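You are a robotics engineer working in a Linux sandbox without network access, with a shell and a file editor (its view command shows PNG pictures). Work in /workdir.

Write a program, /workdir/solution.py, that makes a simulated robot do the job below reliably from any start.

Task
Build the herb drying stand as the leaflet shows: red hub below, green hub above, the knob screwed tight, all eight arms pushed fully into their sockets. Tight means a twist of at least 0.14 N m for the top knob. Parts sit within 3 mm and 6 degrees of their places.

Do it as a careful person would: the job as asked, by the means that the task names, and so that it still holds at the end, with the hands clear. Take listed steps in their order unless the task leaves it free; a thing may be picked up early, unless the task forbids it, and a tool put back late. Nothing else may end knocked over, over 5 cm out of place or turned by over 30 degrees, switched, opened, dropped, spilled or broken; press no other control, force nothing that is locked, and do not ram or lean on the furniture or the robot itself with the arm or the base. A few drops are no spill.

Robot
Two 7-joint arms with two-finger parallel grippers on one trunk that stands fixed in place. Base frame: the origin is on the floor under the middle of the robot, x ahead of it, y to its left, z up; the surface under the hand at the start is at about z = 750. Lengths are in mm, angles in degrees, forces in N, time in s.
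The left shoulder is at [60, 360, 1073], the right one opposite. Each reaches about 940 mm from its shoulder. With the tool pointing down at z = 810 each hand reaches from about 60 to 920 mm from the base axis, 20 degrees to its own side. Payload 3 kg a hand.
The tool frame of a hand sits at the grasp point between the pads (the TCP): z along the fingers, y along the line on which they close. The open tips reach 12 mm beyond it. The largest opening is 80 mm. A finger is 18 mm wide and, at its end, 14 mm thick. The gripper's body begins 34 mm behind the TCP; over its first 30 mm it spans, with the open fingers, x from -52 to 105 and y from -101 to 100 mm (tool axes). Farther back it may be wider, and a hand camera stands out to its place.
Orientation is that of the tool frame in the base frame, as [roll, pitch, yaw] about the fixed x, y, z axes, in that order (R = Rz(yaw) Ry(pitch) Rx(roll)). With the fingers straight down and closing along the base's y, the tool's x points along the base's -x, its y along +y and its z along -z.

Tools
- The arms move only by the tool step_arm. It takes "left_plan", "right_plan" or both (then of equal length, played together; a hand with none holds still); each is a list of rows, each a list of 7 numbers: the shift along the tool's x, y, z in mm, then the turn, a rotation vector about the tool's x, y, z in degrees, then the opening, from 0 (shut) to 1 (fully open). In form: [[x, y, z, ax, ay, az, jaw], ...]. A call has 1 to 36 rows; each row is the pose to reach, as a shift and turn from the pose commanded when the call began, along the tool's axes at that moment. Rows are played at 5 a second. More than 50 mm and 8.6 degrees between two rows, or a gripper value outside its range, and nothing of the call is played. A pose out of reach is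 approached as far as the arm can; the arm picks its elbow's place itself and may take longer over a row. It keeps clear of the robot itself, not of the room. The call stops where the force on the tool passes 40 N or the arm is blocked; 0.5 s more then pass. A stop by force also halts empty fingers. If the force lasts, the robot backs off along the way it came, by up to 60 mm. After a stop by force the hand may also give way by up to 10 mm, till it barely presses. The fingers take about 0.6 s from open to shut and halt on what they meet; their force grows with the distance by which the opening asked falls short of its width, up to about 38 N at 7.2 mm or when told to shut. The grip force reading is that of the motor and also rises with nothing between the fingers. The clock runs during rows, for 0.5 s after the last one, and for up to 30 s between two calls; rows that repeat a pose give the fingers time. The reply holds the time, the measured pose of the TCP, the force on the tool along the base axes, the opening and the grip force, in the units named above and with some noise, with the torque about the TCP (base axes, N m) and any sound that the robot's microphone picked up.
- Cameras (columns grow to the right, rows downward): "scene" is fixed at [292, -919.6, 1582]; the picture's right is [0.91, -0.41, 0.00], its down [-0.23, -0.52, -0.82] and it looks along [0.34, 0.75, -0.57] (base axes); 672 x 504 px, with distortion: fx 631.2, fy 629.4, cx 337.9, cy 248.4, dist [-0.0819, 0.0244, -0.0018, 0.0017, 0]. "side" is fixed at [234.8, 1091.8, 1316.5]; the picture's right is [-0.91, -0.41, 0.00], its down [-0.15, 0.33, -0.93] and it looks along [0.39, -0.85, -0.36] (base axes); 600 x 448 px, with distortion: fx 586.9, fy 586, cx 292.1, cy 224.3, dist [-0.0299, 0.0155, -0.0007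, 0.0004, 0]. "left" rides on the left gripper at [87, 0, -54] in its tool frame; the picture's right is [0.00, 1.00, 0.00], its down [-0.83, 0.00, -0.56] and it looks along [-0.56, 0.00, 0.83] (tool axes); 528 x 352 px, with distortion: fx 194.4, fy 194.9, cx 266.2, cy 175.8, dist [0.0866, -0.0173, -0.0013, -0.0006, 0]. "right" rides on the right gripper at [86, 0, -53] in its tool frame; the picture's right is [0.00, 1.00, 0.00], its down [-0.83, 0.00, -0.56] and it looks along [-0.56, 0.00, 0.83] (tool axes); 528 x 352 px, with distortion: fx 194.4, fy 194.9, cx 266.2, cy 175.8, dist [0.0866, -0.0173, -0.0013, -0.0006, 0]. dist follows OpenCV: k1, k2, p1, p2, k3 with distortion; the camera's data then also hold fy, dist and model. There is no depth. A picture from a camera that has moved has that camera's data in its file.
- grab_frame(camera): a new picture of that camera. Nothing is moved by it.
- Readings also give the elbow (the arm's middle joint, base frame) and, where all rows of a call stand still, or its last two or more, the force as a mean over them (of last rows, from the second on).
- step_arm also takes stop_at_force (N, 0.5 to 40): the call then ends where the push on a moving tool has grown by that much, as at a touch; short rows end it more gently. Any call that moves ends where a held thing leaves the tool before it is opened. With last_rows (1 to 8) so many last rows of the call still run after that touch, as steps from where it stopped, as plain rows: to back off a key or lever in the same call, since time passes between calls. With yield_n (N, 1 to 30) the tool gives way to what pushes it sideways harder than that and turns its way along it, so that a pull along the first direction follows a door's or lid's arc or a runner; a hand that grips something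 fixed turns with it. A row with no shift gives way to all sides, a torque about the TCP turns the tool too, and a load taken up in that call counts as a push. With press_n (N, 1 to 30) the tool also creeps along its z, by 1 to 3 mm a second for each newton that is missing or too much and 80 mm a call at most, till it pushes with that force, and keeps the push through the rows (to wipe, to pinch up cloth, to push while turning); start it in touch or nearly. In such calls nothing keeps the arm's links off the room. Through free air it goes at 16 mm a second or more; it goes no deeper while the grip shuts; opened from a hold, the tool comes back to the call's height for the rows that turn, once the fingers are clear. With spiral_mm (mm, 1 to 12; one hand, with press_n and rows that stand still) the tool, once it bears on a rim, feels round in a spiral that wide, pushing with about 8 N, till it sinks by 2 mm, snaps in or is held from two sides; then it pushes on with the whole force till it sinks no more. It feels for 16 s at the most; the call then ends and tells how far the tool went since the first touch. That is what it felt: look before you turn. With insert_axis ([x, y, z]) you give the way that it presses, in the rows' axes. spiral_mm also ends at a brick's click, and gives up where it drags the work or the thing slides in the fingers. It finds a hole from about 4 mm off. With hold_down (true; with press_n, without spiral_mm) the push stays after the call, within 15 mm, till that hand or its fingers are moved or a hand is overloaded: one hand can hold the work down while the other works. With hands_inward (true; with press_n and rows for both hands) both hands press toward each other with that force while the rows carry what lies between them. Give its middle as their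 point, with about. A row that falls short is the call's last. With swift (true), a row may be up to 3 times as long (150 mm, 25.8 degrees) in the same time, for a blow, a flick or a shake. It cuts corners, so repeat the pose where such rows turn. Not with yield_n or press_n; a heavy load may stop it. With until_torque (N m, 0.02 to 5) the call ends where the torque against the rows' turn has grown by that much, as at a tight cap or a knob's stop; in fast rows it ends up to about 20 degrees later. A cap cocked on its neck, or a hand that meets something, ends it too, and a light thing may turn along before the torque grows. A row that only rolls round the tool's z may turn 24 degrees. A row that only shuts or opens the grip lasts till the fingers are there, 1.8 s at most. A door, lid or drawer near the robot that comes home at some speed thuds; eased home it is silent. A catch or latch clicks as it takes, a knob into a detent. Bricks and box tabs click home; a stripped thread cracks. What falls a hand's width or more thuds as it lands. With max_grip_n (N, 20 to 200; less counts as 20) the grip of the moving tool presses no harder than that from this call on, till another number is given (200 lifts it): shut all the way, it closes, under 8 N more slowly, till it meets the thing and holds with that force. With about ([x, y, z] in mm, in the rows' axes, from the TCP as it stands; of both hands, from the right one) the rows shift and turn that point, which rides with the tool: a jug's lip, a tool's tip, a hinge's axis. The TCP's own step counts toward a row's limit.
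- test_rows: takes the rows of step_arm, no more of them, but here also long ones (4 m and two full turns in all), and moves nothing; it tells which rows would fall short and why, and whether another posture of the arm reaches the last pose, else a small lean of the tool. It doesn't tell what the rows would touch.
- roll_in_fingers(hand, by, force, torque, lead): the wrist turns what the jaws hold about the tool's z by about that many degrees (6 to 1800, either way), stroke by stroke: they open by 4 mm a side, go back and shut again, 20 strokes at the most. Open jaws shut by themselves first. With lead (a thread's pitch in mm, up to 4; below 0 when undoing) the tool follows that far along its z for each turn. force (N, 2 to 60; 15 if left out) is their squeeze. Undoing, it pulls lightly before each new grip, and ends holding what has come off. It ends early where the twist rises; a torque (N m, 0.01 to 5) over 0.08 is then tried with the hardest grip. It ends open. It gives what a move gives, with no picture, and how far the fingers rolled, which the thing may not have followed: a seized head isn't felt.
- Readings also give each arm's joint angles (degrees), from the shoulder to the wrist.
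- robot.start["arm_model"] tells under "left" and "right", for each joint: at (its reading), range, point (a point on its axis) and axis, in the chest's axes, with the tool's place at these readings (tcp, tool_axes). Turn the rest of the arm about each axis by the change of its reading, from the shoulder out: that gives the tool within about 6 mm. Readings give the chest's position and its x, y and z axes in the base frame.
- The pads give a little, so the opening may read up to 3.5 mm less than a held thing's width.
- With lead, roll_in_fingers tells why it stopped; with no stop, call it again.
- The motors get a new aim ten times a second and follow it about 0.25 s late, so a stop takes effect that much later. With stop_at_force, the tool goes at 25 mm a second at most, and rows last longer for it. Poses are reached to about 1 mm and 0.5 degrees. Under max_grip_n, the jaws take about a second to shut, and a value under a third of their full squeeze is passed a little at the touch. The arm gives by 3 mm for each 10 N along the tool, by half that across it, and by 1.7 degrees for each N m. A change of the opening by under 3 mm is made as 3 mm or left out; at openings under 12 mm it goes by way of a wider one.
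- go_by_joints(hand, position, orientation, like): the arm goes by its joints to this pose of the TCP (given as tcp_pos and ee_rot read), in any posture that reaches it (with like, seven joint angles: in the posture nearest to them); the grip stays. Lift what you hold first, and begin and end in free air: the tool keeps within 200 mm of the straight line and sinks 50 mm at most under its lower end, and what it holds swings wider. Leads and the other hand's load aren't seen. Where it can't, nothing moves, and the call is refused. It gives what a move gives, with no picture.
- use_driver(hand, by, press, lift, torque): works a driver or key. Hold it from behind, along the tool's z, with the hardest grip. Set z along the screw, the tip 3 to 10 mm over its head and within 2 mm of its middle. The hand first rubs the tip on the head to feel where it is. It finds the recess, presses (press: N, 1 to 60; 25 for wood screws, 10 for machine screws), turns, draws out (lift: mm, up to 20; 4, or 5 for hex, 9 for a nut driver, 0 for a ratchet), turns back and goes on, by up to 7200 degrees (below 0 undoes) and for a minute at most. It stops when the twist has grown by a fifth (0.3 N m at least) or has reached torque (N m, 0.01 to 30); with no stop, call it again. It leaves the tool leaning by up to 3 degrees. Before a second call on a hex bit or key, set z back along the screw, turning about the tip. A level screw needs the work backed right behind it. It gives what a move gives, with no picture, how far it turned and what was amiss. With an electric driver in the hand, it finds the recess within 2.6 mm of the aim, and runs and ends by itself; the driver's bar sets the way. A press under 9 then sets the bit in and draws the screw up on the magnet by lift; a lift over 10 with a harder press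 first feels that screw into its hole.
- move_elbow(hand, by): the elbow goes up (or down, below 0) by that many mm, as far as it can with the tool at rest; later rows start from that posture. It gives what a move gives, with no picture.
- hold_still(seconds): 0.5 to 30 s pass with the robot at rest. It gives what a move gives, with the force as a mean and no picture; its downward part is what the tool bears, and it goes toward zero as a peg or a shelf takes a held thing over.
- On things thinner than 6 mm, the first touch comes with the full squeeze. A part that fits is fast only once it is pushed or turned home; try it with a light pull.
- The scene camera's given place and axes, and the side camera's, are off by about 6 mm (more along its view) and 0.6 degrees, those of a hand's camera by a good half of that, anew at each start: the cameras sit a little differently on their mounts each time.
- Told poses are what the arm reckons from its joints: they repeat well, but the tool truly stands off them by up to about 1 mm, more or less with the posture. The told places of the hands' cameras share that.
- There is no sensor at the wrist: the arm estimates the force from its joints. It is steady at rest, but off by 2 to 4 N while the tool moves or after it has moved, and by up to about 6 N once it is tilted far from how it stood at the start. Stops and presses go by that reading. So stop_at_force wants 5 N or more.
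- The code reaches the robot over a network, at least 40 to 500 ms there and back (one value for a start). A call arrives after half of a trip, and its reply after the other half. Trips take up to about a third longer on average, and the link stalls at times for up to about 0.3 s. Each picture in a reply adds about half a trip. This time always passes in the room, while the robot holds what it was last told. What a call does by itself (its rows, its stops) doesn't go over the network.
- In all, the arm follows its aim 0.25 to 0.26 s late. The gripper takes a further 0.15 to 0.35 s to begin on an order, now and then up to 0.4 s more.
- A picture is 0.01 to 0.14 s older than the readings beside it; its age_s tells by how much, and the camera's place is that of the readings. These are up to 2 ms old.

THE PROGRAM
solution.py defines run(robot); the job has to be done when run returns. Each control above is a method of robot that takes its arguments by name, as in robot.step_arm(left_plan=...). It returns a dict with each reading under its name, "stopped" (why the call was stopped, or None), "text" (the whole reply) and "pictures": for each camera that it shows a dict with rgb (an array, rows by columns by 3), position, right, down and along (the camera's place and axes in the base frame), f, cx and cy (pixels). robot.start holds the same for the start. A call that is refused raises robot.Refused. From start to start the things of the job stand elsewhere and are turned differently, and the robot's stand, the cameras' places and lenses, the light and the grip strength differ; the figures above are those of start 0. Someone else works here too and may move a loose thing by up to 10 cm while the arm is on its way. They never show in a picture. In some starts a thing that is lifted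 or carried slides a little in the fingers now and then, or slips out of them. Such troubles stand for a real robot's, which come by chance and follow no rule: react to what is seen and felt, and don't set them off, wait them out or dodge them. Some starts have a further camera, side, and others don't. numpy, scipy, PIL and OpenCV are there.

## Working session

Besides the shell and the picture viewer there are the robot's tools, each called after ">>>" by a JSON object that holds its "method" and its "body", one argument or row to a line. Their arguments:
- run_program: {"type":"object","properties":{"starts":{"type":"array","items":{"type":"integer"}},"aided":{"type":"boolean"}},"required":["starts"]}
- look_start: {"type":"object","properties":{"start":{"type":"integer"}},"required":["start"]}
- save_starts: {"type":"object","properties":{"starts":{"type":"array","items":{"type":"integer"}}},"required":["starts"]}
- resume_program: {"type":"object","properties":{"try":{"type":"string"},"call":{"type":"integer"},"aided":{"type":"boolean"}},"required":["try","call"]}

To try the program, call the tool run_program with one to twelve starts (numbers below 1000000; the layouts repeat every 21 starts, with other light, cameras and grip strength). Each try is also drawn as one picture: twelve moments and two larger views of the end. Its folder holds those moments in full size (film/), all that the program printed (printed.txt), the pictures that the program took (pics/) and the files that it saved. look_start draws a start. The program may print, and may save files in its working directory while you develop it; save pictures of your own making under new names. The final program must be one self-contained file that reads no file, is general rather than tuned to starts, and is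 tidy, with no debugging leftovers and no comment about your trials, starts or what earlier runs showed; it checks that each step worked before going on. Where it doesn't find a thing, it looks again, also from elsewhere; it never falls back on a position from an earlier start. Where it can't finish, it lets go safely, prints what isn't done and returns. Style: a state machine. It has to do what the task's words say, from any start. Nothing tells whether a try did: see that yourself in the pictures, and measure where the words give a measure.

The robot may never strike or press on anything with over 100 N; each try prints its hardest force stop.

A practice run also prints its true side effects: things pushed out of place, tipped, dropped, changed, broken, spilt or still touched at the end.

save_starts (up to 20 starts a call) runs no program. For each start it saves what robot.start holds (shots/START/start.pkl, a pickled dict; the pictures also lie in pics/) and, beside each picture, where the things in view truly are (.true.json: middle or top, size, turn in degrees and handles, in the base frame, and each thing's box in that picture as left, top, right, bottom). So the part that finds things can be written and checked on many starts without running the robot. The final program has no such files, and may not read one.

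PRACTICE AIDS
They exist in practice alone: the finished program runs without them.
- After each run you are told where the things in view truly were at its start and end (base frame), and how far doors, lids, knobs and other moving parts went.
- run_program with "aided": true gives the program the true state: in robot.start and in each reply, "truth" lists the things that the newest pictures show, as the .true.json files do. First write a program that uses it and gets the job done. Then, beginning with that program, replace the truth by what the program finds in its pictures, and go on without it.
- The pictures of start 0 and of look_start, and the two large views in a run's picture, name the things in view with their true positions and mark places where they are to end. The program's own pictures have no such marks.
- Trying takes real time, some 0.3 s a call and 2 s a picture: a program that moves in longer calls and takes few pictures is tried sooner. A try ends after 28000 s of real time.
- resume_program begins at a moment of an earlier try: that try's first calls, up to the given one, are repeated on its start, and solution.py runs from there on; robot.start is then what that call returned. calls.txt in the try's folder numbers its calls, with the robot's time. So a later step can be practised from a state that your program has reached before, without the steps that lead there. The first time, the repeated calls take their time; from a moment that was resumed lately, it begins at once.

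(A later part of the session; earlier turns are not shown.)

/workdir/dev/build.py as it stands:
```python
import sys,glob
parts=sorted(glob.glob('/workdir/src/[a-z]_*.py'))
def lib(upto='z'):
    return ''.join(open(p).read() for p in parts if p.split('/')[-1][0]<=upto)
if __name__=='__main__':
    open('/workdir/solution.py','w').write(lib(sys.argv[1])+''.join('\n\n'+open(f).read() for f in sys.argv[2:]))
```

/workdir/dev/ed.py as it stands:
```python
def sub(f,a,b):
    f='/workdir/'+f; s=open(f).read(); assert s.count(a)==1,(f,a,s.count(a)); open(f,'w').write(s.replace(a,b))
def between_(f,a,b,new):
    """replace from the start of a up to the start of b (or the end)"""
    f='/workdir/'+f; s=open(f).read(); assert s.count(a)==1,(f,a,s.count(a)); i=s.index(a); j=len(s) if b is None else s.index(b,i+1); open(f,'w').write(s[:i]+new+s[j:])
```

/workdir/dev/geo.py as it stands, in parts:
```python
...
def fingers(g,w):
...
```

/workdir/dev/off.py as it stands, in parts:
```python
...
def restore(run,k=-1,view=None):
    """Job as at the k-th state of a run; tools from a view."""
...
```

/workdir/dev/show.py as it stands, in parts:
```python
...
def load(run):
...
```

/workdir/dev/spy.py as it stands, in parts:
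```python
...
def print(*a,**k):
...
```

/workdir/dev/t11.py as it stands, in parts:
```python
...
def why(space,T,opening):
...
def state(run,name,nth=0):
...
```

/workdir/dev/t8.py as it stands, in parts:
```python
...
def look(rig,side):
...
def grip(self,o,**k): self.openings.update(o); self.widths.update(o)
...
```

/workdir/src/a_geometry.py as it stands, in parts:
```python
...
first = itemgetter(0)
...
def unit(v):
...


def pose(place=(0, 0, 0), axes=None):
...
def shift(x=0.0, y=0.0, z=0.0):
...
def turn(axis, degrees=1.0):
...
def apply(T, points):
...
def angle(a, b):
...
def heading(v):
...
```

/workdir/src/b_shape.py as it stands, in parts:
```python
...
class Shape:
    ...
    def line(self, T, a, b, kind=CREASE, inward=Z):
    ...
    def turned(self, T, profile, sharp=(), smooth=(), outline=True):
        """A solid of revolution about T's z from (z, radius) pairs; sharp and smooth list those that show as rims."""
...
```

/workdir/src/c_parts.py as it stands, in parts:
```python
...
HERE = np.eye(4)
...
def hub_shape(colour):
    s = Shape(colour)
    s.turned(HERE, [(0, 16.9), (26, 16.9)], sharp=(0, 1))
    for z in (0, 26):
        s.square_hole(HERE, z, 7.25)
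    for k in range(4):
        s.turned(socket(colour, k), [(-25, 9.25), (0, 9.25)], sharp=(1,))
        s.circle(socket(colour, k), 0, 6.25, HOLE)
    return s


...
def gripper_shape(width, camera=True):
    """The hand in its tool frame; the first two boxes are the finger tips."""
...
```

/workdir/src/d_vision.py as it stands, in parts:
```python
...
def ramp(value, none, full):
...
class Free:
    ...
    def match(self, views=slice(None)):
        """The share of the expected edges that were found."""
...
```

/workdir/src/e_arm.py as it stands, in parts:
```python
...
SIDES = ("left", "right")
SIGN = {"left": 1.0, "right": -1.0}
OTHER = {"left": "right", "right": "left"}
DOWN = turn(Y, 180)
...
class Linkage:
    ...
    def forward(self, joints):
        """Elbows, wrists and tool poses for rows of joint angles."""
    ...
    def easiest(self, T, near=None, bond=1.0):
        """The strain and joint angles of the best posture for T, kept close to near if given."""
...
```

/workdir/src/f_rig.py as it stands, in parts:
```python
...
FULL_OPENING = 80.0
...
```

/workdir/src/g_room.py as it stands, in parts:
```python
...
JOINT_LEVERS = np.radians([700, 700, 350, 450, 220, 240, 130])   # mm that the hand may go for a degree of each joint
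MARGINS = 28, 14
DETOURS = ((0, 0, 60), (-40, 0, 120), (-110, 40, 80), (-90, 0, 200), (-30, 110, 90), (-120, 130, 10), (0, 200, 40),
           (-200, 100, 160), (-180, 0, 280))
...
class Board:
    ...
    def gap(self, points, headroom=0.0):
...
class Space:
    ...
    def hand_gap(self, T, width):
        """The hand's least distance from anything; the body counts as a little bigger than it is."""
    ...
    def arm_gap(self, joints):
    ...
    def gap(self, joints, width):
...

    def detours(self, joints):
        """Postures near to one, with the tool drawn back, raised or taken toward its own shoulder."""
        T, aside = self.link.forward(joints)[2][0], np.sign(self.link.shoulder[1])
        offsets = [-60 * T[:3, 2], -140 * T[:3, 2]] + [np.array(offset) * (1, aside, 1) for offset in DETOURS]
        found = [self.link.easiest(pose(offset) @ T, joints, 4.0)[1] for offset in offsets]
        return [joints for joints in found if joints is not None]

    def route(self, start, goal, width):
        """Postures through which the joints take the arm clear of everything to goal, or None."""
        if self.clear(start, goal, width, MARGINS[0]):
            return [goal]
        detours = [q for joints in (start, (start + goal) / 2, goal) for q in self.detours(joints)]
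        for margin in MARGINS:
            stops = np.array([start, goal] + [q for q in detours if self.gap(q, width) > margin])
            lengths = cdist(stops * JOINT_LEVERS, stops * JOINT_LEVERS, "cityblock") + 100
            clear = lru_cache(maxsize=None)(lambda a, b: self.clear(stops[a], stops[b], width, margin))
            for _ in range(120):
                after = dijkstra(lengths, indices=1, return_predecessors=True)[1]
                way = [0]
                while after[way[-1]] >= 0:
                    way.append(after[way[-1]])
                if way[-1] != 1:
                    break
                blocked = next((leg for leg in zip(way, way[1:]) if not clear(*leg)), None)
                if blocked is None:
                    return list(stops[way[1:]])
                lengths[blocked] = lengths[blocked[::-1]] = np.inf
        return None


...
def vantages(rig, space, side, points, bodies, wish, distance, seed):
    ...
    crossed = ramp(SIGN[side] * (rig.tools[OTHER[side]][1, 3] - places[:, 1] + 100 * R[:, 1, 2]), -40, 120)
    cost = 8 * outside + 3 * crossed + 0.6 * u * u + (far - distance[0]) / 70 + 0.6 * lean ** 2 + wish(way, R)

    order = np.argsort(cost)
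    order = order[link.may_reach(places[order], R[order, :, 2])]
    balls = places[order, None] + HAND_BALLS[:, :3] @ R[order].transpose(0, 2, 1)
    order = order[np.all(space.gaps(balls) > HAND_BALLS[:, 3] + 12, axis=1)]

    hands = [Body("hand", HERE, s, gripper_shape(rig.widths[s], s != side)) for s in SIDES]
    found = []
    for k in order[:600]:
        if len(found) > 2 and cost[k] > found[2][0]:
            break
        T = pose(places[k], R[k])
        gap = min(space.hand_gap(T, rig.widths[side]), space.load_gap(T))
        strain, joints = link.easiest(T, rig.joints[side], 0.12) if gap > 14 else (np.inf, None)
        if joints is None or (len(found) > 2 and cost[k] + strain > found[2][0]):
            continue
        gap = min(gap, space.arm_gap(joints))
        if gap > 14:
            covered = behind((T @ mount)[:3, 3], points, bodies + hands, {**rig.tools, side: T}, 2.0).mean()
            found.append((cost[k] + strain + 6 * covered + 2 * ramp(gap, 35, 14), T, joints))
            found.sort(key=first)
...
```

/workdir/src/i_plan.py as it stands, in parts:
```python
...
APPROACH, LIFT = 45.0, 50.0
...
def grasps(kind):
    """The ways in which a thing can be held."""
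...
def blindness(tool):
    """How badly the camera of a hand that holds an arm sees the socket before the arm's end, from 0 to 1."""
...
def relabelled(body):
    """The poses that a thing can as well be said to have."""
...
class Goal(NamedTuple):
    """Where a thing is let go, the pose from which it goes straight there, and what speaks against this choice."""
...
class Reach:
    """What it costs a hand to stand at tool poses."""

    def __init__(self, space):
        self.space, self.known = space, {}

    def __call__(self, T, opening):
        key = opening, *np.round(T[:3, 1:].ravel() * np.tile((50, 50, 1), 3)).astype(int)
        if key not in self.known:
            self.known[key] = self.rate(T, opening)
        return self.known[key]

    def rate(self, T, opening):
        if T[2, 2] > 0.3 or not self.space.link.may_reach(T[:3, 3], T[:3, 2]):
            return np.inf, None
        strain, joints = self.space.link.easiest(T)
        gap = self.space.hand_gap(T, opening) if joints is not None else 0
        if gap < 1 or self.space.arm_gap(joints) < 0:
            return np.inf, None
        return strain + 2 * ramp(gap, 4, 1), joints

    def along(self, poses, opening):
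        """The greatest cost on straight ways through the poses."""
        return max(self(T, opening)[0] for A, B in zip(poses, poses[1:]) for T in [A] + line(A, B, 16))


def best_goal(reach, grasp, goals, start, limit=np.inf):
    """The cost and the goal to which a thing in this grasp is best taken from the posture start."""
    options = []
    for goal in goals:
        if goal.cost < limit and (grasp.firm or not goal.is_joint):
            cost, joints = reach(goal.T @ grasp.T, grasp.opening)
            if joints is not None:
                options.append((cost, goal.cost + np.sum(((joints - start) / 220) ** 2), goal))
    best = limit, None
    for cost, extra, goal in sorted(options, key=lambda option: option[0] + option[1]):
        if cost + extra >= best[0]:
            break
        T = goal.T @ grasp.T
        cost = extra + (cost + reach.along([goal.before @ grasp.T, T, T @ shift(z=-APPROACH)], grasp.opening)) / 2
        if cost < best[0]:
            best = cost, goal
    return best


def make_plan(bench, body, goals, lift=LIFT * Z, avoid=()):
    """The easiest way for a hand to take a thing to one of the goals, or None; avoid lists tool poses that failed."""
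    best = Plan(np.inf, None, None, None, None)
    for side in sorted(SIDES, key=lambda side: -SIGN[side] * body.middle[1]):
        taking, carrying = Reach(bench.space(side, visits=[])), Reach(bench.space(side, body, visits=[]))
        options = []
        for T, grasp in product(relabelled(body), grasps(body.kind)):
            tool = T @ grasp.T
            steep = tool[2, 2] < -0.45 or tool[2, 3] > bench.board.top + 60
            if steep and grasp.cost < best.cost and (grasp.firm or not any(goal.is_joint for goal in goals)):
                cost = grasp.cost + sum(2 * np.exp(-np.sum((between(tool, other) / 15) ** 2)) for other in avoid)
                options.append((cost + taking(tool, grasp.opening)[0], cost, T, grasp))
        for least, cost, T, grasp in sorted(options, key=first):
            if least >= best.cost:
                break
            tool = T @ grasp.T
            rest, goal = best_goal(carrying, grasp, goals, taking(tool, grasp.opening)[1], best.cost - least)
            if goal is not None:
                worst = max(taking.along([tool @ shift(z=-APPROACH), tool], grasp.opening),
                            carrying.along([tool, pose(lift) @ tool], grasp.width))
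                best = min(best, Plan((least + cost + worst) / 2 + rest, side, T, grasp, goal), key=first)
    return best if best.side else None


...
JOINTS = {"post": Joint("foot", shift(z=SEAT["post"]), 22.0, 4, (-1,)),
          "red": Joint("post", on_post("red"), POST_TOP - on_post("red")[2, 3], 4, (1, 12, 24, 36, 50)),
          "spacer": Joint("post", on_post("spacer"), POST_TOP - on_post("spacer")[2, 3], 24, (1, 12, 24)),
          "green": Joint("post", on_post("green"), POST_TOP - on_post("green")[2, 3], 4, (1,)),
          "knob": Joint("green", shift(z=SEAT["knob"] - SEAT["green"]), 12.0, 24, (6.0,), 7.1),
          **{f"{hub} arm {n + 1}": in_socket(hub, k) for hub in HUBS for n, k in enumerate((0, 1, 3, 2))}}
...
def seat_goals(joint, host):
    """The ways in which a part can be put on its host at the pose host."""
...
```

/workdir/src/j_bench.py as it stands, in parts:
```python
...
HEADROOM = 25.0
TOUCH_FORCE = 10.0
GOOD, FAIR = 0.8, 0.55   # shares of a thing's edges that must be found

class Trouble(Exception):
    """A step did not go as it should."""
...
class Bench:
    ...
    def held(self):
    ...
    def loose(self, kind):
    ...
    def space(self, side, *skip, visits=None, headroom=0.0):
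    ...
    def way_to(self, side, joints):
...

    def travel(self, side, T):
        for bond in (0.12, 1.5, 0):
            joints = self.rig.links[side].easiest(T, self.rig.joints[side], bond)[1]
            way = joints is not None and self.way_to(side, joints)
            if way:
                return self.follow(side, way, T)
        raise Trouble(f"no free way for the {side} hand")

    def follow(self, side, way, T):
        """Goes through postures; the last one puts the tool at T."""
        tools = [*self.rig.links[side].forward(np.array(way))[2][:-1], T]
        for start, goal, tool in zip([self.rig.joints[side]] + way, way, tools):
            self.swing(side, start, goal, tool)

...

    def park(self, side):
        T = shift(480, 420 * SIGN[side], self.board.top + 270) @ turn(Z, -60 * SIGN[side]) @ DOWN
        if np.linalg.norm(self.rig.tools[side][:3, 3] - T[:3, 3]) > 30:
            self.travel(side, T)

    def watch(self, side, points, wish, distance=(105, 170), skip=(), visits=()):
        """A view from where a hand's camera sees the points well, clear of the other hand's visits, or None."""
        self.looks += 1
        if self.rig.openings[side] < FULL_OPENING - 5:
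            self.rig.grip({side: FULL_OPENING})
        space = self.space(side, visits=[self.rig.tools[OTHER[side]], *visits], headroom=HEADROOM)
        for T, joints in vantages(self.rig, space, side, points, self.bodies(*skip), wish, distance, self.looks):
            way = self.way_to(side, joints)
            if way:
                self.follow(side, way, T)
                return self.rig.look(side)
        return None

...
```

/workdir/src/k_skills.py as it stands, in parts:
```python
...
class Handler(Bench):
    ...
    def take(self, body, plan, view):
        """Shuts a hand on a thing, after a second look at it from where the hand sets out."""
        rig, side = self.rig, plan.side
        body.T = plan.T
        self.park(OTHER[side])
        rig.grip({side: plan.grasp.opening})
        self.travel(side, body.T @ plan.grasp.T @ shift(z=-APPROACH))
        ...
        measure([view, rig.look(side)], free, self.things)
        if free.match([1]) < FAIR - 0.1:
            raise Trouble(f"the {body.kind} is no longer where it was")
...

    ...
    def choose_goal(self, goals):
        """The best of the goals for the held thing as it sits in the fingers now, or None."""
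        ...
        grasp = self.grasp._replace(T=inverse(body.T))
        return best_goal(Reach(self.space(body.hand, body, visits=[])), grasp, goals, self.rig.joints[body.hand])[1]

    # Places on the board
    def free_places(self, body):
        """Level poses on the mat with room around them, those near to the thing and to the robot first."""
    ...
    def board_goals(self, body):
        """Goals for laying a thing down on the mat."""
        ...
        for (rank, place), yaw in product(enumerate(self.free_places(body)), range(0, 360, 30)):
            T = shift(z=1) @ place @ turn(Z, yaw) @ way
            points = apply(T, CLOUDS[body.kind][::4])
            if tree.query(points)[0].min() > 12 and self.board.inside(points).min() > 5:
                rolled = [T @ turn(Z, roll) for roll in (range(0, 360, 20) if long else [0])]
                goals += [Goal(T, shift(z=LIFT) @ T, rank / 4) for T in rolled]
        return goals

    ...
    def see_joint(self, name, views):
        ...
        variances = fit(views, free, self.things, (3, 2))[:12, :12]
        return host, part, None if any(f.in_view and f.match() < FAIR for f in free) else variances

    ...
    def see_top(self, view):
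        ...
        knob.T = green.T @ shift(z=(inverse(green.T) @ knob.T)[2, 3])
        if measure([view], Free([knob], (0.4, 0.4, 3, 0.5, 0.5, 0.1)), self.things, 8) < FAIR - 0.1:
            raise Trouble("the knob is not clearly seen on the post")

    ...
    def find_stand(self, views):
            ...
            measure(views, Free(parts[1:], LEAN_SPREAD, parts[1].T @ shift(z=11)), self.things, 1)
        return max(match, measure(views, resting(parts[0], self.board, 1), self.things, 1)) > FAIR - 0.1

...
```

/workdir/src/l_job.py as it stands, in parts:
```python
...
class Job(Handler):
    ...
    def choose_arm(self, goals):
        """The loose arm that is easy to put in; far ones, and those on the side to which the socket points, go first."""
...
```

View /tmp/a.png

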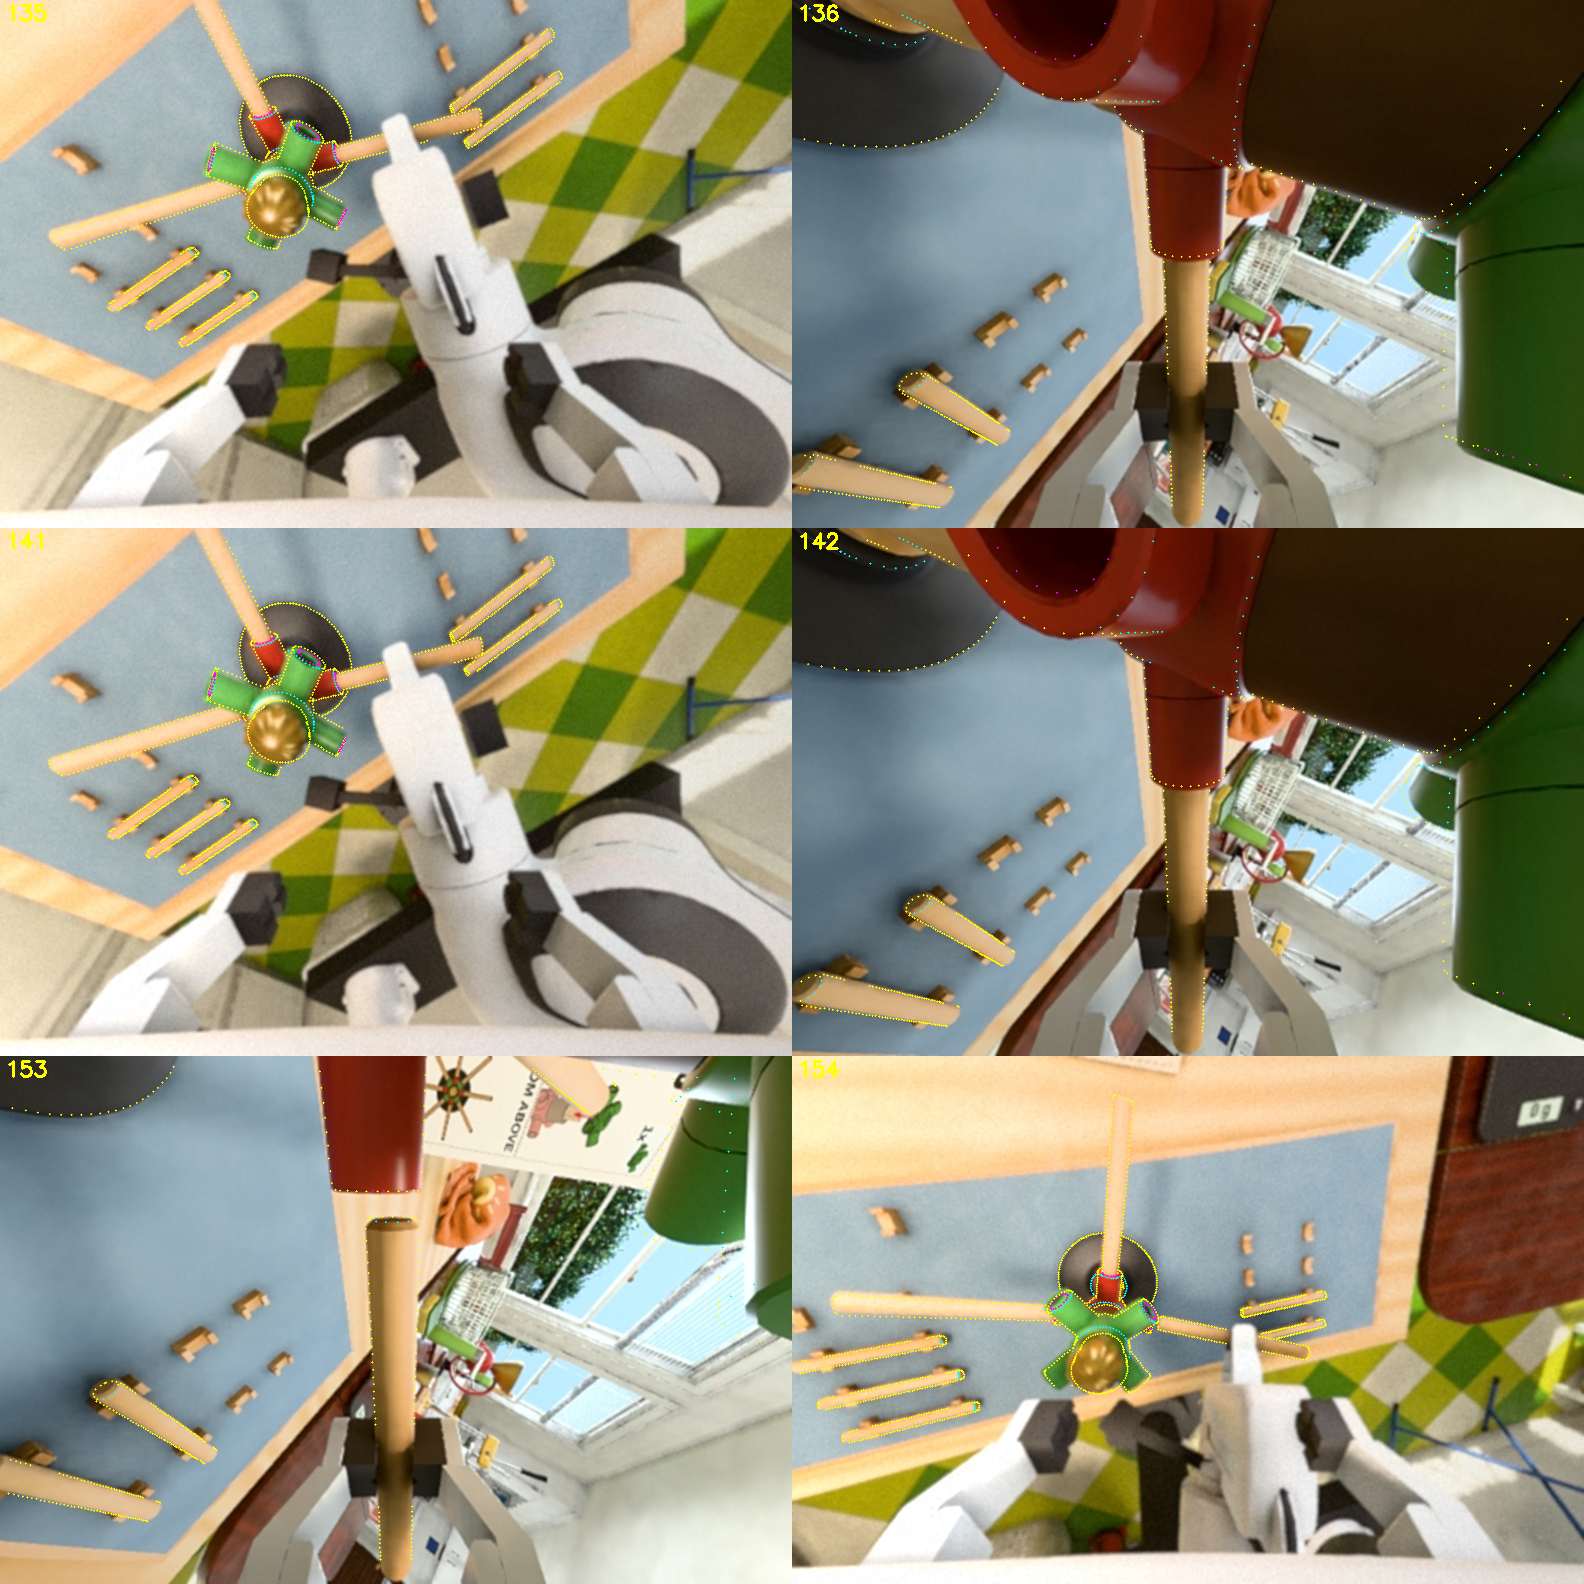

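```bash
cd /workdir/dev && cat > e30.py <<'EOF'
from ed import *
sub('src/c_parts.py','''    s = Shape(colour)
    s.turned(HERE, [(0, 16.9)''','''    s = Shape(colour, 2.0, 0.2)
    s.turned(HERE, [(0, 16.9)''')
sub('src/j_bench.py','GOOD, FAIR = 0.8, 0.55   #','GOOD, FAIR, POOR = 0.8, 0.55, 0.43   #')
sub('src/k_skills.py','any(f.in_view and f.match() < FAIR for f in free)','any(f.in_view and f.match() < POOR for f in free)')
sub('src/k_skills.py','if free.match([1]) < FAIR - 0.1:','if free.match([1]) < POOR:')
sub('src/k_skills.py','self.things, 8) < FAIR - 0.1:','self.things, 8) < POOR:')
sub('src/k_skills.py','self.things, 1)) > FAIR - 0.1','self.things, 1)) > POOR')
# margins
sub('src/i_plan.py','''    """What it costs a hand to stand at tool poses."""

    def __init__(self, space):
        self.space, self.known = space, {}
''','''    """What it costs a hand to stand at tool poses; it needs the least gap to things, and is glad of the ample one."""

    def __init__(self, space, least=1.0, ample=4.0):
        self.space, self.least, self.ample, self.known = space, least, ample, {}
''')
sub('src/i_plan.py','''        gap = self.space.hand_gap(T, opening) if joints is not None else 0
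        if gap < 1 or self.space.arm_gap(joints) < 0:
            return np.inf, None
        return strain + 2 * ramp(gap, 4, 1), joints
''','''        gap = -np.inf if joints is None else self.space.hand_gap(T, opening)
        if gap < self.least or self.space.arm_gap(joints) < 0:
            return np.inf, None
        return strain + 2 * max((self.ample - gap) / (self.ample - 1), 0) ** 1.5 * np.sqrt(self.ample / 4), joints
''')
sub('src/i_plan.py','''        taking, carrying = Reach(bench.space(side, visits=[])), Reach(bench.space(side, body, visits=[]))
''','''        taking, lifting = Reach(bench.space(side, visits=[])), Reach(bench.space(side, body, visits=[]))
        placing = Reach(lifting.space, ample=ample_gap(goals))
''')
sub('src/i_plan.py','best_goal(carrying, grasp','best_goal(placing, grasp')
sub('src/i_plan.py','carrying.along([tool, pose(lift)','lifting.along([tool, pose(lift)')
sub('src/i_plan.py','''def best_goal(reach''','''def ample_gap(goals):
    """By the stand a hand wants room to spare, as the thing may come to sit otherwise in its fingers."""
    return 13.0 if any(goal.is_joint for goal in goals) else 4.0


def best_goal(reach''')
sub('src/k_skills.py','''        return best_goal(Reach(self.space(body.hand, body, visits=[])), grasp, goals, self.rig.joints[body.hand])[1]
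''','''        reach = Reach(self.space(body.hand, body, visits=[]), -2.0, ample_gap(goals))
        return best_goal(reach, grasp, goals, self.rig.joints[body.hand])[1]
''')
sub('src/k_skills.py','''            T = shift(z=1) @ place @ turn(Z, yaw) @ way
''','''            T = place @ turn(Z, yaw) @ way
''')
sub('src/k_skills.py','''                goals += [Goal(T, shift(z=LIFT) @ T, rank / 4) for T in rolled]
''','''                goals += [Goal(shift(z=z) @ T, shift(z=LIFT) @ T, rank / 4 + z / 3) for T in rolled for z in (1, 4, 7)]
''')
# ways out of tight places
sub('src/g_room.py','MARGINS = 28, 14\n','MARGINS = 28, 14, 7\nCOMPASS = unit([way for way in product((-1, 0, 1), repeat=3) if any(way)])\n')
sub('src/g_room.py','''    def detours(self, joints):
        """Postures near to one, with the tool drawn back, raised or taken toward its own shoulder."""
        T, aside = self.link.forward(joints)[2][0], np.sign(self.link.shoulder[1])
        offsets = [-60 * T[:3, 2], -140 * T[:3, 2]] + [np.array(offset) * (1, aside, 1) for offset in DETOURS]
        found = [self.link.easiest(pose(offset) @ T, joints, 4.0)[1] for offset in offsets]
        return [joints for joints in found if joints is not None]
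''','''    def shifted(self, joints, offsets):
        """Postures near to one, with the tool shifted by the offsets."""
        T = self.link.forward(joints)[2][0]
        found = [self.link.easiest(pose(offset) @ T, joints, 4.0)[1] for offset in offsets]
        return [joints for joints in found if joints is not None]

    def detours(self, joints):
        """Postures near to one, with the tool drawn back, raised or taken toward its own shoulder."""
        back, aside = -self.link.forward(joints)[2][0][:3, 2], np.sign(self.link.shoulder[1])
        return self.shifted(joints, [60 * back, 140 * back, *(np.array(DETOURS) * (1, aside, 1))])

    def escape(self, joints, width):
        """Postures that lead step by step from a tight place to where there is room."""
        chain = [(self.gap(joints, width), joints)]
        while chain[-1][0] < MARGINS[0] + 10:
            steps = [(self.gap(q, width), q) for q in self.shifted(chain[-1][1], 20 * COMPASS)]
            best = max(steps, key=first, default=chain[-1])
            if best[0] < chain[-1][0] + 1:
                break
            chain.append(best)
        return [joints for _, joints in chain[1:]]
''')
sub('src/g_room.py','''        for margin in MARGINS:
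            stops = np.array([start, goal] + [q for q in detours if self.gap(q, width) > margin])
''','''        escapes = [self.escape(joints, width) for joints in (start, goal)]
        detours += [q for chain in escapes if chain for q in self.detours(chain[-1])]
        for margin in MARGINS:
            stops = np.array([start, goal, *escapes[0], *escapes[1]] + [q for q in detours if self.gap(q, width) > margin])
''')
sub('src/g_room.py','for _ in range(120):','for _ in range(400):')
# open the fingers only at the vantage
sub('src/j_bench.py','''        if self.rig.openings[side] < FULL_OPENING - 5:
            self.rig.grip({side: FULL_OPENING})
''','')
sub('src/j_bench.py','''                self.follow(side, way, T)
                return self.rig.look(side)''','''                self.follow(side, way, T)
                if self.rig.openings[side] < FULL_OPENING - 5:
                    self.rig.grip({side: FULL_OPENING})
                return self.rig.look(side)''')
sub('src/g_room.py','''gripper_shape(rig.widths[s], s != side)) for s in SIDES]''','''gripper_shape(FULL_OPENING if s == side else rig.widths[s], s != side)) for s in SIDES]''')
sub('src/g_room.py','space.hand_gap(T, rig.widths[side])','space.hand_gap(T, FULL_OPENING)')
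EOF
python3 e30.py && cat > t14.py <<'EOF'
from t11 import *
import time
for run,side in (('029_start10','left'),('029_start5','right')):
    job=state(run,'recover',0); rig=job.rig
    sp=job.space(side,headroom=HEADROOM); q=rig.joints[side]; w=rig.widths[side]
    P=shift(480, 420 * SIGN[side], job.board.top + 270) @ turn(Z, -60 * SIGN[side]) @ DOWN
    g=rig.links[side].easiest(P,q,.12)[1]
    t=time.time(); way=sp.route(q,g,w); print(run,time.time()-t)
    for x in [q]+(way or []): print('   ',rig.links[side].forward(x)[2][0][:3,3],x,sp.gap(x,w))
def show(job,p,body):
    if p is None: print('   NONE'); return
    G=p.grasp.T; sp=job.space(p.side,body,visits=[])
    print('  ',f'{p.side} c{p.cost:.1f} w{p.grasp.width} lean{angle(-G[:3,2],Z):.0f} z{G[2,3]:.0f} tilt{angle(-(p.T@G)[:3,2],Z):.0f}/{angle(-(p.goal.T@G)[:3,2],Z):.0f} gc{p.goal.cost:.1f}',why(sp,p.goal.T@G,p.grasp.opening),'min',min(sp.hand_gap(T,p.grasp.opening) for T in line(p.goal.before@G,p.goal.T@G,5)))
for run in ('029_start5','029_start11','029_start12','029_start13'):
    d=load(run)
    for k,s in enumerate(d['states']):
        if s[1]!='fetch': continue
        job=restore(run,k)[0]; name=job.next_part
        if name!='green arm 1': continue
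        joint=JOINTS[name]; goals=seat_goals(joint,job.stand[joint.host].T); t=time.time(); body=job.choose_arm(goals); print(run,name,round(time.time()-t)); show(job,make_plan(job,body,goals),body); break
for run in ('029_start4','029_start6','029_start8','029_start5','029_start12','029_start13'):
    job=state(run,'recover',-1); t=time.time(); g=job.choose_goal(job.board_goals(job.held)); print(run,job.held.kind,g and (g.T[:3,3],g.cost),round(time.time()-t))
job=state('029_start1','recover',0); body=job.loose('green')[0]; print(body.middle,body.T[:3,2]); t=time.time(); show(job,make_plan(job,body,job.board_goals(body)),body); print(time.time()-t)
EOF
OMP_NUM_THREADS=1 timeout 570 python3 t14.py
```

```text
029_start10 0.9860434532165527
    [644.5  -59.34 912.58] [  58.7   77.8  -11.    46.7  -78.1  110.3 -165.7] -0.6468605332897823
    [596.21 -59.34 940.86] [  62.62   65.17   -9.25   64.97  -76.32  112.35 -159.5 ] 35.23382155343212
    [462.07  70.66 965.  ] [  62.55   34.68   -1.57  114.78  -70.34  113.91 -137.  ] 50.0
    [ 480.  420. 1029.] [ -2.67 -18.42  -5.35 144.96  -2.1   53.4  -66.5 ] 50.0
029_start5 5.021277904510498
    [676.82 -96.73 909.32] [  44.1   67.    -3.2   62.9  -75.6  114.2 -159.1] 2.188798385117366
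029_start5 green arm 1 17
   right c3.8 w11.1 lean80 z46 tilt10/30 gc0.0 board190.9(box0) thing2.2(box10 at [ 740. -147. 1003.]) strain0.1 arm298.62104672881173 min 1.7319766081264711
029_start11 green arm 1 28
   right c5.2 w11.1 lean100 z84 tilt10/39 gc0.0 board189.4(box6) thing16.4(box8 at [ 765. -143.  996.]) strain0.1 arm291.735926327073 min 16.415645574050586
029_start12 green arm 1 6
   left c2.7 w11.1 lean80 z71 tilt10/30 gc0.0 board195.0(box0) thing5.0(box10 at [ 745.  -42. 1006.]) strain0.1 arm292.3952752713009 min 4.9896900710448335
029_start13 green arm 1 13
   left c3.5 w11.1 lean80 z58 tilt10/29 gc0.0 board192.4(box0) thing2.5(box10 at [ 751.   -7. 1006.]) strain0.1 arm291.0720969881826 min 2.484190240564999
029_start4 red (array([ 635.61, -149.08,  763.  ]), 1.3333333333333333) 0
029_start6 red (array([ 635.61, -377.06,  763.  ]), 1.3333333333333333) 0
029_start8 green (array([ 637.46, -328.95,  763.  ]), 1.3333333333333333) 0
029_start5 arm (array([ 603.11, -103.36,  772.  ]), 2.5833333333333335) 3
029_start12 arm (array([633.75, 344.36, 772.  ]), 2.5833333333333335) 2
029_start13 arm (array([670.83, 165.95, 772.  ]), 2.3333333333333335) 4
[ 900.57 -289.37  768.27] [ 0.38 -0.    0.92]
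   NONE
6.664302349090576
```

```bash
cd /workdir/dev && cat > t15.py <<'EOF'
from t11 import *
import sys
for run in ('029_start5','029_start13'):
    d=load(run)
    for k,s in enumerate(d['states']):
        if s[1]!='fetch': continue
        job=restore(run,k)[0]; name=job.next_part
        if name!='green arm 1': continue
        joint=JOINTS[name]; goals=seat_goals(joint,job.stand[joint.host].T); body=job.choose_arm(goals); side=make_plan(job,body,goals).side
        print(run,body.middle,side,'socket heading',heading(goals[0].T[:3,2]),[b.middle for b in job.loose('arm')])
        taking,pl=Reach(job.space(side,visits=[])),Reach(job.space(side,body,visits=[]),ample=13)
        rows=[]
        for T,g in product(relabelled(body),grasps('arm')):
            tool=T@g.T
            if tool[2,2]>-.45: continue
            c,q=taking(tool,g.opening)
            if q is None: continue
            r,goal=best_goal(pl,g,goals,q)
            if goal is None: continue
            G=g.T; gap=min(pl.space.hand_gap(X_,g.opening) for X_ in line(goal.before@G,goal.T@G,5))
            rows.append((g.cost+c+r,f'lean{angle(-G[:3,2],Z):.0f} z{G[2,3]:.0f} camz{apply(G,[87,0,-54])[2]:.0f} grasp{g.cost:.1f} blind{blindness(G):.1f} take{c:.1f} (gap{taking.space.hand_gap(tool,g.opening):.1f}) put{r:.1f} gap{gap:.1f} strain{pl.space.link.easiest(goal.T@G)[0]:.1f} tilt{angle(-(goal.T@G)[:3,2],Z):.0f}'))
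        seen=set()
        for c,t in sorted(rows):
            key=t.split('grasp')[0]
            if key not in seen and len(seen)<12: seen.add(key); print(f'   {c:.1f}',t)
        break
EOF
OMP_NUM_THREADS=1 timeout 570 python3 t15.py
```

```text
029_start5 [677.52  95.06 773.08] right socket heading 35.01909171579952 [array([ 630.01, -397.89,  773.03]), array([ 679.53, -398.51,  773.28]), array([677.52,  95.06, 773.08]), array([723.68,  95.12, 772.86])]
   3.8 lean80 z46 camz-31 grasp0.0 blind0.0 take0.5 (gap3.6) put3.3 gap1.7 strain0.1 tilt30
   4.4 lean80 z46 camz-30 grasp2.0 blind0.0 take0.4 (gap7.8) put1.9 gap5.9 strain0.1 tilt30
   5.1 lean90 z70 camz157 grasp3.9 blind1.0 take0.1 (gap5.1) put1.1 gap9.5 strain0.1 tilt33
   5.3 lean100 z84 camz161 grasp4.3 blind1.0 take0.5 (gap3.6) put0.5 gap16.5 strain0.1 tilt39
   6.0 lean90 z45 camz-42 grasp2.1 blind0.0 take0.1 (gap8.6) put3.8 gap1.3 strain0.2 tilt47
   6.0 lean90 z57 camz-30 grasp2.1 blind0.0 take0.1 (gap8.6) put3.8 gap1.3 strain0.2 tilt47
   6.2 lean90 z70 camz-17 grasp2.2 blind0.0 take0.2 (gap8.6) put3.8 gap1.3 strain0.2 tilt47
   6.3 lean90 z85 camz172 grasp4.1 blind1.0 take0.1 (gap5.1) put2.1 gap22.7 strain0.1 tilt33
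   7.1 lean80 z46 camz141 grasp3.3 blind0.8 take0.2 (gap3.5) put3.7 gap1.8 strain0.1 tilt30
   7.2 lean100 z84 camz160 grasp6.3 blind1.0 take0.4 (gap7.8) put0.5 gap16.5 strain0.1 tilt39
   8.8 lean110 z84 camz147 grasp4.6 blind1.0 take1.3 (gap2.3) put2.9 gap7.1 strain0.1 tilt46
   8.9 lean90 z45 camz132 grasp4.5 blind0.6 take0.5 (gap8.6) put3.9 gap1.3 strain0.2 tilt47
029_start13 [677.49 245.21 772.64] left socket heading 25.15937486551358 [array([ 677.53, -248.33,  772.88]), array([ 631.51, -248.48,  772.89]), array([631.21, 244.88, 772.93]), array([677.49, 245.21, 772.64])]
   3.5 lean80 z58 camz-19 grasp0.0 blind0.0 take0.3 (gap3.1) put3.1 gap2.5 strain0.1 tilt29
   3.7 lean80 z58 camz-18 grasp2.0 blind0.0 take0.0 (gap7.4) put1.7 gap6.8 strain0.1 tilt29
   3.7 lean80 z46 camz-31 grasp0.0 blind0.0 take0.3 (gap3.1) put3.4 gap1.5 strain0.1 tilt29
   3.8 lean80 z46 camz-30 grasp2.0 blind0.0 take0.0 (gap7.3) put1.7 gap5.6 strain0.1 tilt29
   4.2 lean80 z71 camz-6 grasp0.0 blind0.0 take0.3 (gap3.2) put3.9 gap1.0 strain0.1 tilt44
   4.8 lean90 z70 camz157 grasp3.9 blind1.0 take0.0 (gap4.6) put0.8 gap9.2 strain0.0 tilt33
   4.8 lean100 z84 camz161 grasp4.3 blind1.0 take0.3 (gap3.2) put0.2 gap16.2 strain0.0 tilt38
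   5.0 lean90 z85 camz172 grasp4.1 blind1.0 take0.0 (gap4.7) put0.8 gap23.7 strain0.0 tilt33
   5.1 lean80 z71 camz-5 grasp2.0 blind0.0 take0.0 (gap7.4) put3.0 gap3.0 strain0.1 tilt44
   5.4 lean80 z58 camz153 grasp3.5 blind0.9 take0.3 (gap3.1) put1.5 gap8.4 strain0.1 tilt29
   5.6 lean90 z57 camz-30 grasp2.1 blind0.0 take0.0 (gap8.6) put3.5 gap2.0 strain0.1 tilt46
   5.6 lean70 z59 camz-4 grasp2.0 blind0.0 take0.0 (gap6.0) put3.6 gap1.7 strain0.1 tilt43
```

```bash
cd /workdir/dev && cat > e31.py <<'EOF'
from ed import *
between_('src/j_bench.py','    def travel(self, side, T):','    def follow(','''    def way_for(self, side, T):
        """A free way to one of the postures that put the tool at T, or None."""
        postures = (self.rig.links[side].easiest(T, self.rig.joints[side], bond)[1] for bond in (0.12, 1.5, 0))
        return next(filter(None, (self.way_to(side, joints) for joints in postures if joints is not None)), None)

    def travel(self, side, T, others_first=True):
        """Takes a hand to T; if the other one bars the way, that is parked first."""
        way = self.way_for(side, T)
        if way is None and others_first:
            self.park(OTHER[side], False)
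            way = self.way_for(side, T)
        if way is None:
            raise Trouble(f"no free way for the {side} hand")
        self.follow(side, way, T)

''')
sub('src/j_bench.py','    def park(self, side):','    def park(self, side, others_first=True):')
sub('src/j_bench.py','''> 30:
            self.travel(side, T)''','''> 30:
            self.travel(side, T, others_first)''')
EOF
python3 e31.py; cat > t16.py <<'EOF'
from t11 import *
import time
job=state('029_start5','recover',0); rig=job.rig
for side in ('left','right'):
    P=shift(480, 420 * SIGN[side], job.board.top + 270) @ turn(Z, -60 * SIGN[side]) @ DOWN
    t=time.time(); way=job.way_for(side,P); print(side,way and len(way),time.time()-t)
    rig.tools[side]=P; rig.joints[side]=way[-1]
job=state('029_start1','recover',0); body=job.loose('green')[0]; print(body.middle,body.T[:3,2],[(b.kind,b.middle) for b in job.things if np.linalg.norm(b.middle-body.middle)<250 and b.kind!='rest'])
sp=job.space('right',visits=[]); R=Reach(sp); rows=[]
for g in grasps('green'):
    tool=body.T@g.T
    if tool[2,2]>-.3: continue
    s,q=sp.link.easiest(tool)
    if q is None: continue
    rows.append((-sp.hand_gap(tool,g.opening),g.firm,round(tool[2,2],2),tool[:3,3],why(sp,tool,g.opening)))
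for r in sorted(rows,key=first)[:10]: print(r)
print(len(job.board_goals(body)),[p[:3,3] for p in job.free_places(body)])
EOF
OMP_NUM_THREADS=1 timeout 570 python3 t16.py; python3 show.py 029_start1 16 20
```

```text
left 1 0.05222272872924805
right 3 1.1675214767456055
[ 900.57 -289.37  768.27] [ 0.38 -0.    0.92] [('red', array([ 739.02, -168.03,  772.42])), ('green', array([ 900.57, -289.37,  768.27])), ('knob', array([ 826.38, -144.74,  776.7 ])), ('arm', array([ 769.12, -297.62,  771.89])), ('arm', array([ 722.75, -295.36,  772.9 ])), ('arm', array([ 677.53, -296.26,  773.05]))]
(np.float64(-5.906400247339434), False, np.float64(-0.94), array([ 879.73, -267.84,  780.06]), 'board5.9(box1) thing7.0(box1 at [ 914. -263.  767.]) strain3.2 arm114.59785896756227')
(np.float64(-5.906400247339434), False, np.float64(-0.94), array([ 879.73, -267.84,  780.06]), 'board5.9(box0) thing7.0(box0 at [ 914. -263.  767.]) strain3.2 arm114.59785896756273')
(np.float64(-5.1114915608044384), False, np.float64(-0.87), array([ 879.51, -267.61,  779.92]), 'board5.1(box1) thing7.2(box1 at [ 906. -273.  775.]) strain1.0 arm103.74120307190879')
(np.float64(-4.745364663976034), False, np.float64(-0.93), array([ 881.34, -312.69,  779.36]), 'board4.7(box1) thing7.4(box1 at [ 905. -306.  769.]) strain1.6 arm112.52889343005677')
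(np.float64(-4.745364663976034), False, np.float64(-0.93), array([ 881.34, -312.69,  779.36]), 'board4.7(box0) thing7.4(box0 at [ 905. -306.  769.]) strain3.4 arm112.52889343005677')
(np.float64(-4.006102246565888), False, np.float64(-0.86), array([ 881.15, -312.93,  779.21]), 'board4.0(box0) thing7.3(box0 at [ 907. -306.  774.]) strain0.8 arm101.10406653758912')
(np.float64(-3.225487165049117), False, np.float64(-0.98), array([ 879.83, -268.63,  780.14]), 'board3.2(box0) thing6.8(box1 at [ 902. -273.  782.]) strain2.7 arm120.52488591011092')
(np.float64(-3.225487165049117), False, np.float64(-0.98), array([ 879.83, -268.63,  780.14]), 'board3.2(box1) thing6.8(box0 at [ 902. -273.  782.]) strain2.7 arm120.52488591011081')
(np.float64(-3.22352561248681), False, np.float64(-0.99), array([ 881.39, -311.9 ,  779.46]), 'board3.2(box0) thing6.8(box1 at [ 904. -306.  781.]) strain2.6 arm120.32616305695831')
(np.float64(-3.22352561248681), False, np.float64(-0.99), array([ 881.39, -311.9 ,  779.46]), 'board3.2(box1) thing6.8(box0 at [ 904. -306.  781.]) strain6.2 arm120.3261630569582')
201 [array([ 634.52, -127.63,  759.  ]), array([ 637.13, -427.61,  759.  ]), array([ 697.13, -427.09,  759.  ]), array([ 635.04, -187.62,  759.  ]), array([632.94,  52.37, 759.  ]), array([ 837.13, -425.87,  759.  ]), array([ 757.13, -426.57,  759.  ]), array([692.94,  52.89, 759.  ])]
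```

View /tmp/a.png

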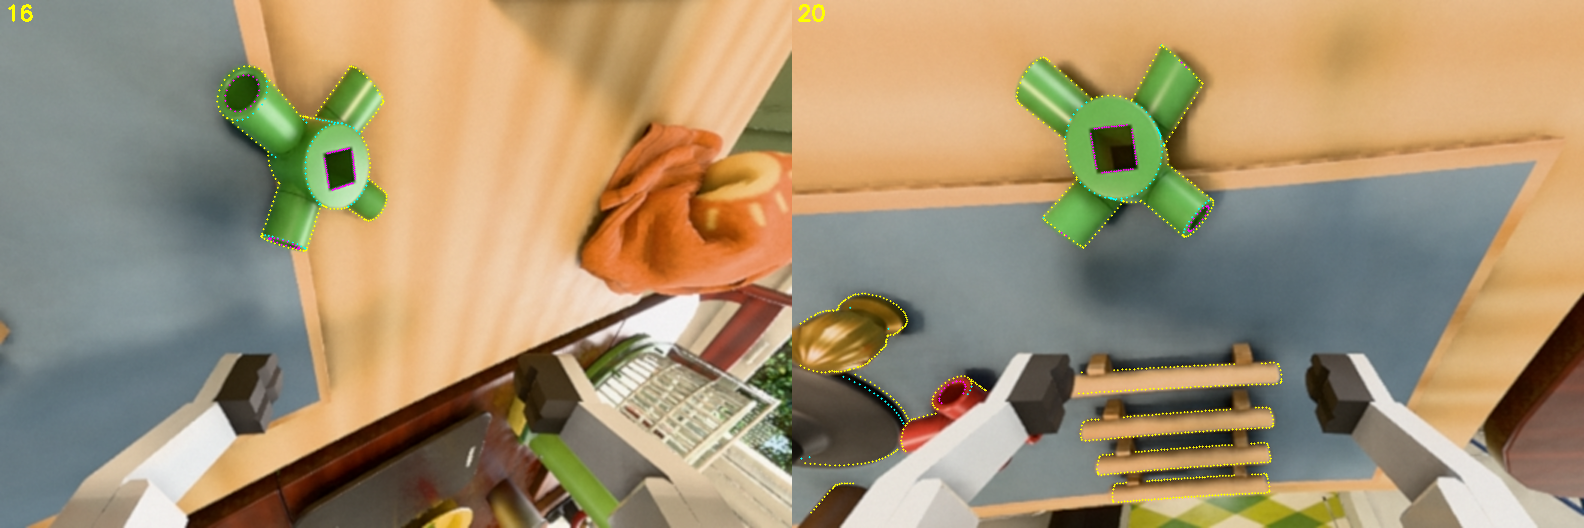

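```bash
cd /workdir/dev && cat > t16.py <<'EOF'
from t11 import *
job=state('029_start1','recover',0); body=job.loose('green')[0]
sp=job.space('right',visits=[]); R=Reach(sp); L=Reach(job.space('right',body,visits=[])); goals=job.board_goals(body)
for g in grasps('green'):
    tool=body.T@g.T
    c,q=R(tool,g.opening)
    if q is None: continue
    r,goal=best_goal(L,g,goals,q)
    print(g.firm,round(g.cost,1),round(tool[2,2],2),tool[:3,2],tool[:3,0],round(c,1),'approach',R.along([tool@shift(z=-APPROACH),tool],g.opening),'lift',L.along([tool,shift(z=50)@tool],g.width),'goal',r, why(sp,tool@shift(z=-45),g.opening), why(L.space,goals[2].T@g.T,g.opening))
EOF
OMP_NUM_THREADS=1 timeout 570 python3 t16.py
```

```text
False 1.2 -0.97 [ 0.24 -0.02 -0.97] [ 0.53 -0.84  0.15] 1.6 approach 1.597000338524291 lift 0.6624823524173817 goal inf board45.9(box0) thing27.2(box1 at [ 881. -264.  790.]) strain0.0 arm162.59916240603093 board-5.5(box0) thing44.4(box6 at [638. -34. 789.]) strain0.5 arm104.97270933601635
False 1.2 -0.98 [ 0.14  0.12 -0.98] [ 0.56 -0.83 -0.02] 3.0 approach 2.955042156730794 lift 2.6926861316912376 goal inf board39.7(box7) thing27.5(box1 at [ 881. -264.  790.]) strain0.8 arm155.7143273480914 board-4.6(box0) thing45.7(box1 at [644. -35. 783.]) strain0.5 arm112.06800106802609
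False 1.6 -0.87 [ 0.3  -0.39 -0.87] [ 0.59 -0.64  0.49] 1.0 approach 0.9872378688178839 lift 0.9872378688178839 goal inf board43.8(box1) thing27.4(box0 at [ 872. -270.  787.]) strain0.2 arm142.988933027523 board-0.1(box0) thing14.1(box6 at [633. -30. 789.]) strain0.4 arm87.26104272947555
False 1.4 -0.94 [ 0.19 -0.27 -0.94] [ 0.64 -0.7   0.33] 3.2 approach 3.226780491034042 lift 3.226780491034042 goal inf board41.0(box7) thing27.4(box0 at [ 872. -270.  787.]) strain1.0 arm157.05973047123246 board0.1(box0) thing21.3(box6 at [633. -30. 789.]) strain0.3 arm103.5775855943358
False 1.2 -0.97 [ 0.24 -0.02 -0.97] [-0.53  0.84 -0.15] 1.6 approach 1.597000338524273 lift 0.6624823524173639 goal inf board45.9(box1) thing27.2(box0 at [ 881. -264.  790.]) strain0.0 arm162.59916240603104 board-5.5(box1) thing44.4(box6 at [638. -34. 789.]) strain0.5 arm104.97270933601635
False 1.2 -0.98 [ 0.14  0.12 -0.98] [-0.56  0.83  0.02] 3.0 approach 2.9550421567306318 lift 2.6926861316910755 goal inf board39.7(box7) thing27.5(box0 at [ 881. -264.  790.]) strain0.8 arm155.71432734809162 board-4.6(box1) thing45.7(box0 at [644. -35. 783.]) strain0.5 arm112.0680010680262
False 1.4 -0.94 [ 0.19 -0.27 -0.94] [-0.64  0.7  -0.33] 3.2 approach 3.226780491034027 lift 3.226780491034027 goal inf board41.0(box7) thing27.4(box1 at [ 872. -270.  787.]) strain1.0 arm157.05973047123257 board-5.6(box10) thing21.3(box6 at [633. -30. 789.]) strain1.4 arm103.5775855943358
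False 1.4 -0.93 [ 0.17  0.31 -0.93] [-0.59 -0.73 -0.35] 1.6 approach 1.6114952477577942 lift 1.6114952477577942 goal inf board46.8(box1) thing27.2(box0 at [ 875. -312.  788.]) strain0.4 arm154.58037088685649 board-5.6(box10) thing34.9(box6 at [ 628. -234.  778.]) strain0.9 arm103.5775855943358
False 1.2 -0.97 [ 0.23  0.07 -0.97] [-0.47 -0.87 -0.17] 1.7 approach 1.7470246480888414 lift 0.6929371128089948 goal inf board45.4(box0) thing27.3(box0 at [ 875. -312.  788.]) strain0.0 arm161.62853191006843 board-5.5(box0) thing50.6(box10 at [ 616. -248.  774.]) strain0.7 arm104.97270933601612
False 1.2 -0.99 [ 0.15 -0.08 -0.99] [-0.5  -0.87 -0.  ] 2.9 approach 2.8670688253541647 lift 2.603715494374103 goal inf board37.0(box7) thing27.6(box0 at [ 875. -312.  788.]) strain0.8 arm155.58989745402903 board-4.6(box0) thing57.2(box1 at [ 699. -158.  771.]) strain0.4 arm112.06800106802598
False 1.6 -0.86 [ 0.27  0.44 -0.86] [0.55 0.67 0.51] 0.8 approach 0.7907465556172771 lift 0.7907465556172771 goal inf board41.8(box0) thing27.3(box1 at [ 875. -312.  788.]) strain0.2 arm139.77319392753998 board-0.1(box1) thing26.1(box7 at [ 628. -234.  778.]) strain1.3 arm87.26104272947532
False 1.4 -0.93 [ 0.17  0.31 -0.93] [0.59 0.73 0.35] 3.4 approach 3.402918438961856 lift 3.402918438961856 goal inf board46.8(box0) thing27.2(box1 at [ 875. -312.  788.]) strain1.7 arm154.58037088685637 board0.1(box1) thing34.9(box6 at [ 628. -234.  778.]) strain0.9 arm103.5775855943358
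False 1.2 -0.97 [ 0.23  0.07 -0.97] [0.47 0.87 0.17] 3.1 approach 3.06966200366314 lift 2.0155744683832935 goal inf board45.4(box1) thing27.3(box1 at [ 875. -312.  788.]) strain1.0 arm161.62853191006866 board-5.5(box1) thing53.1(box8 at [ 625. -234.  775.]) strain0.7 arm104.97270933601658
False 1.2 -0.99 [ 0.15 -0.08 -0.99] [0.5  0.87 0.  ] 6.5 approach 6.458735687916786 lift 6.195382356936724 goal inf board37.0(box7) thing27.6(box1 at [ 875. -312.  788.]) strain3.6 arm155.58989745402937 board-4.6(box1) thing36.8(box10 at [638. -34. 789.]) strain0.4 arm112.06800106802632
```

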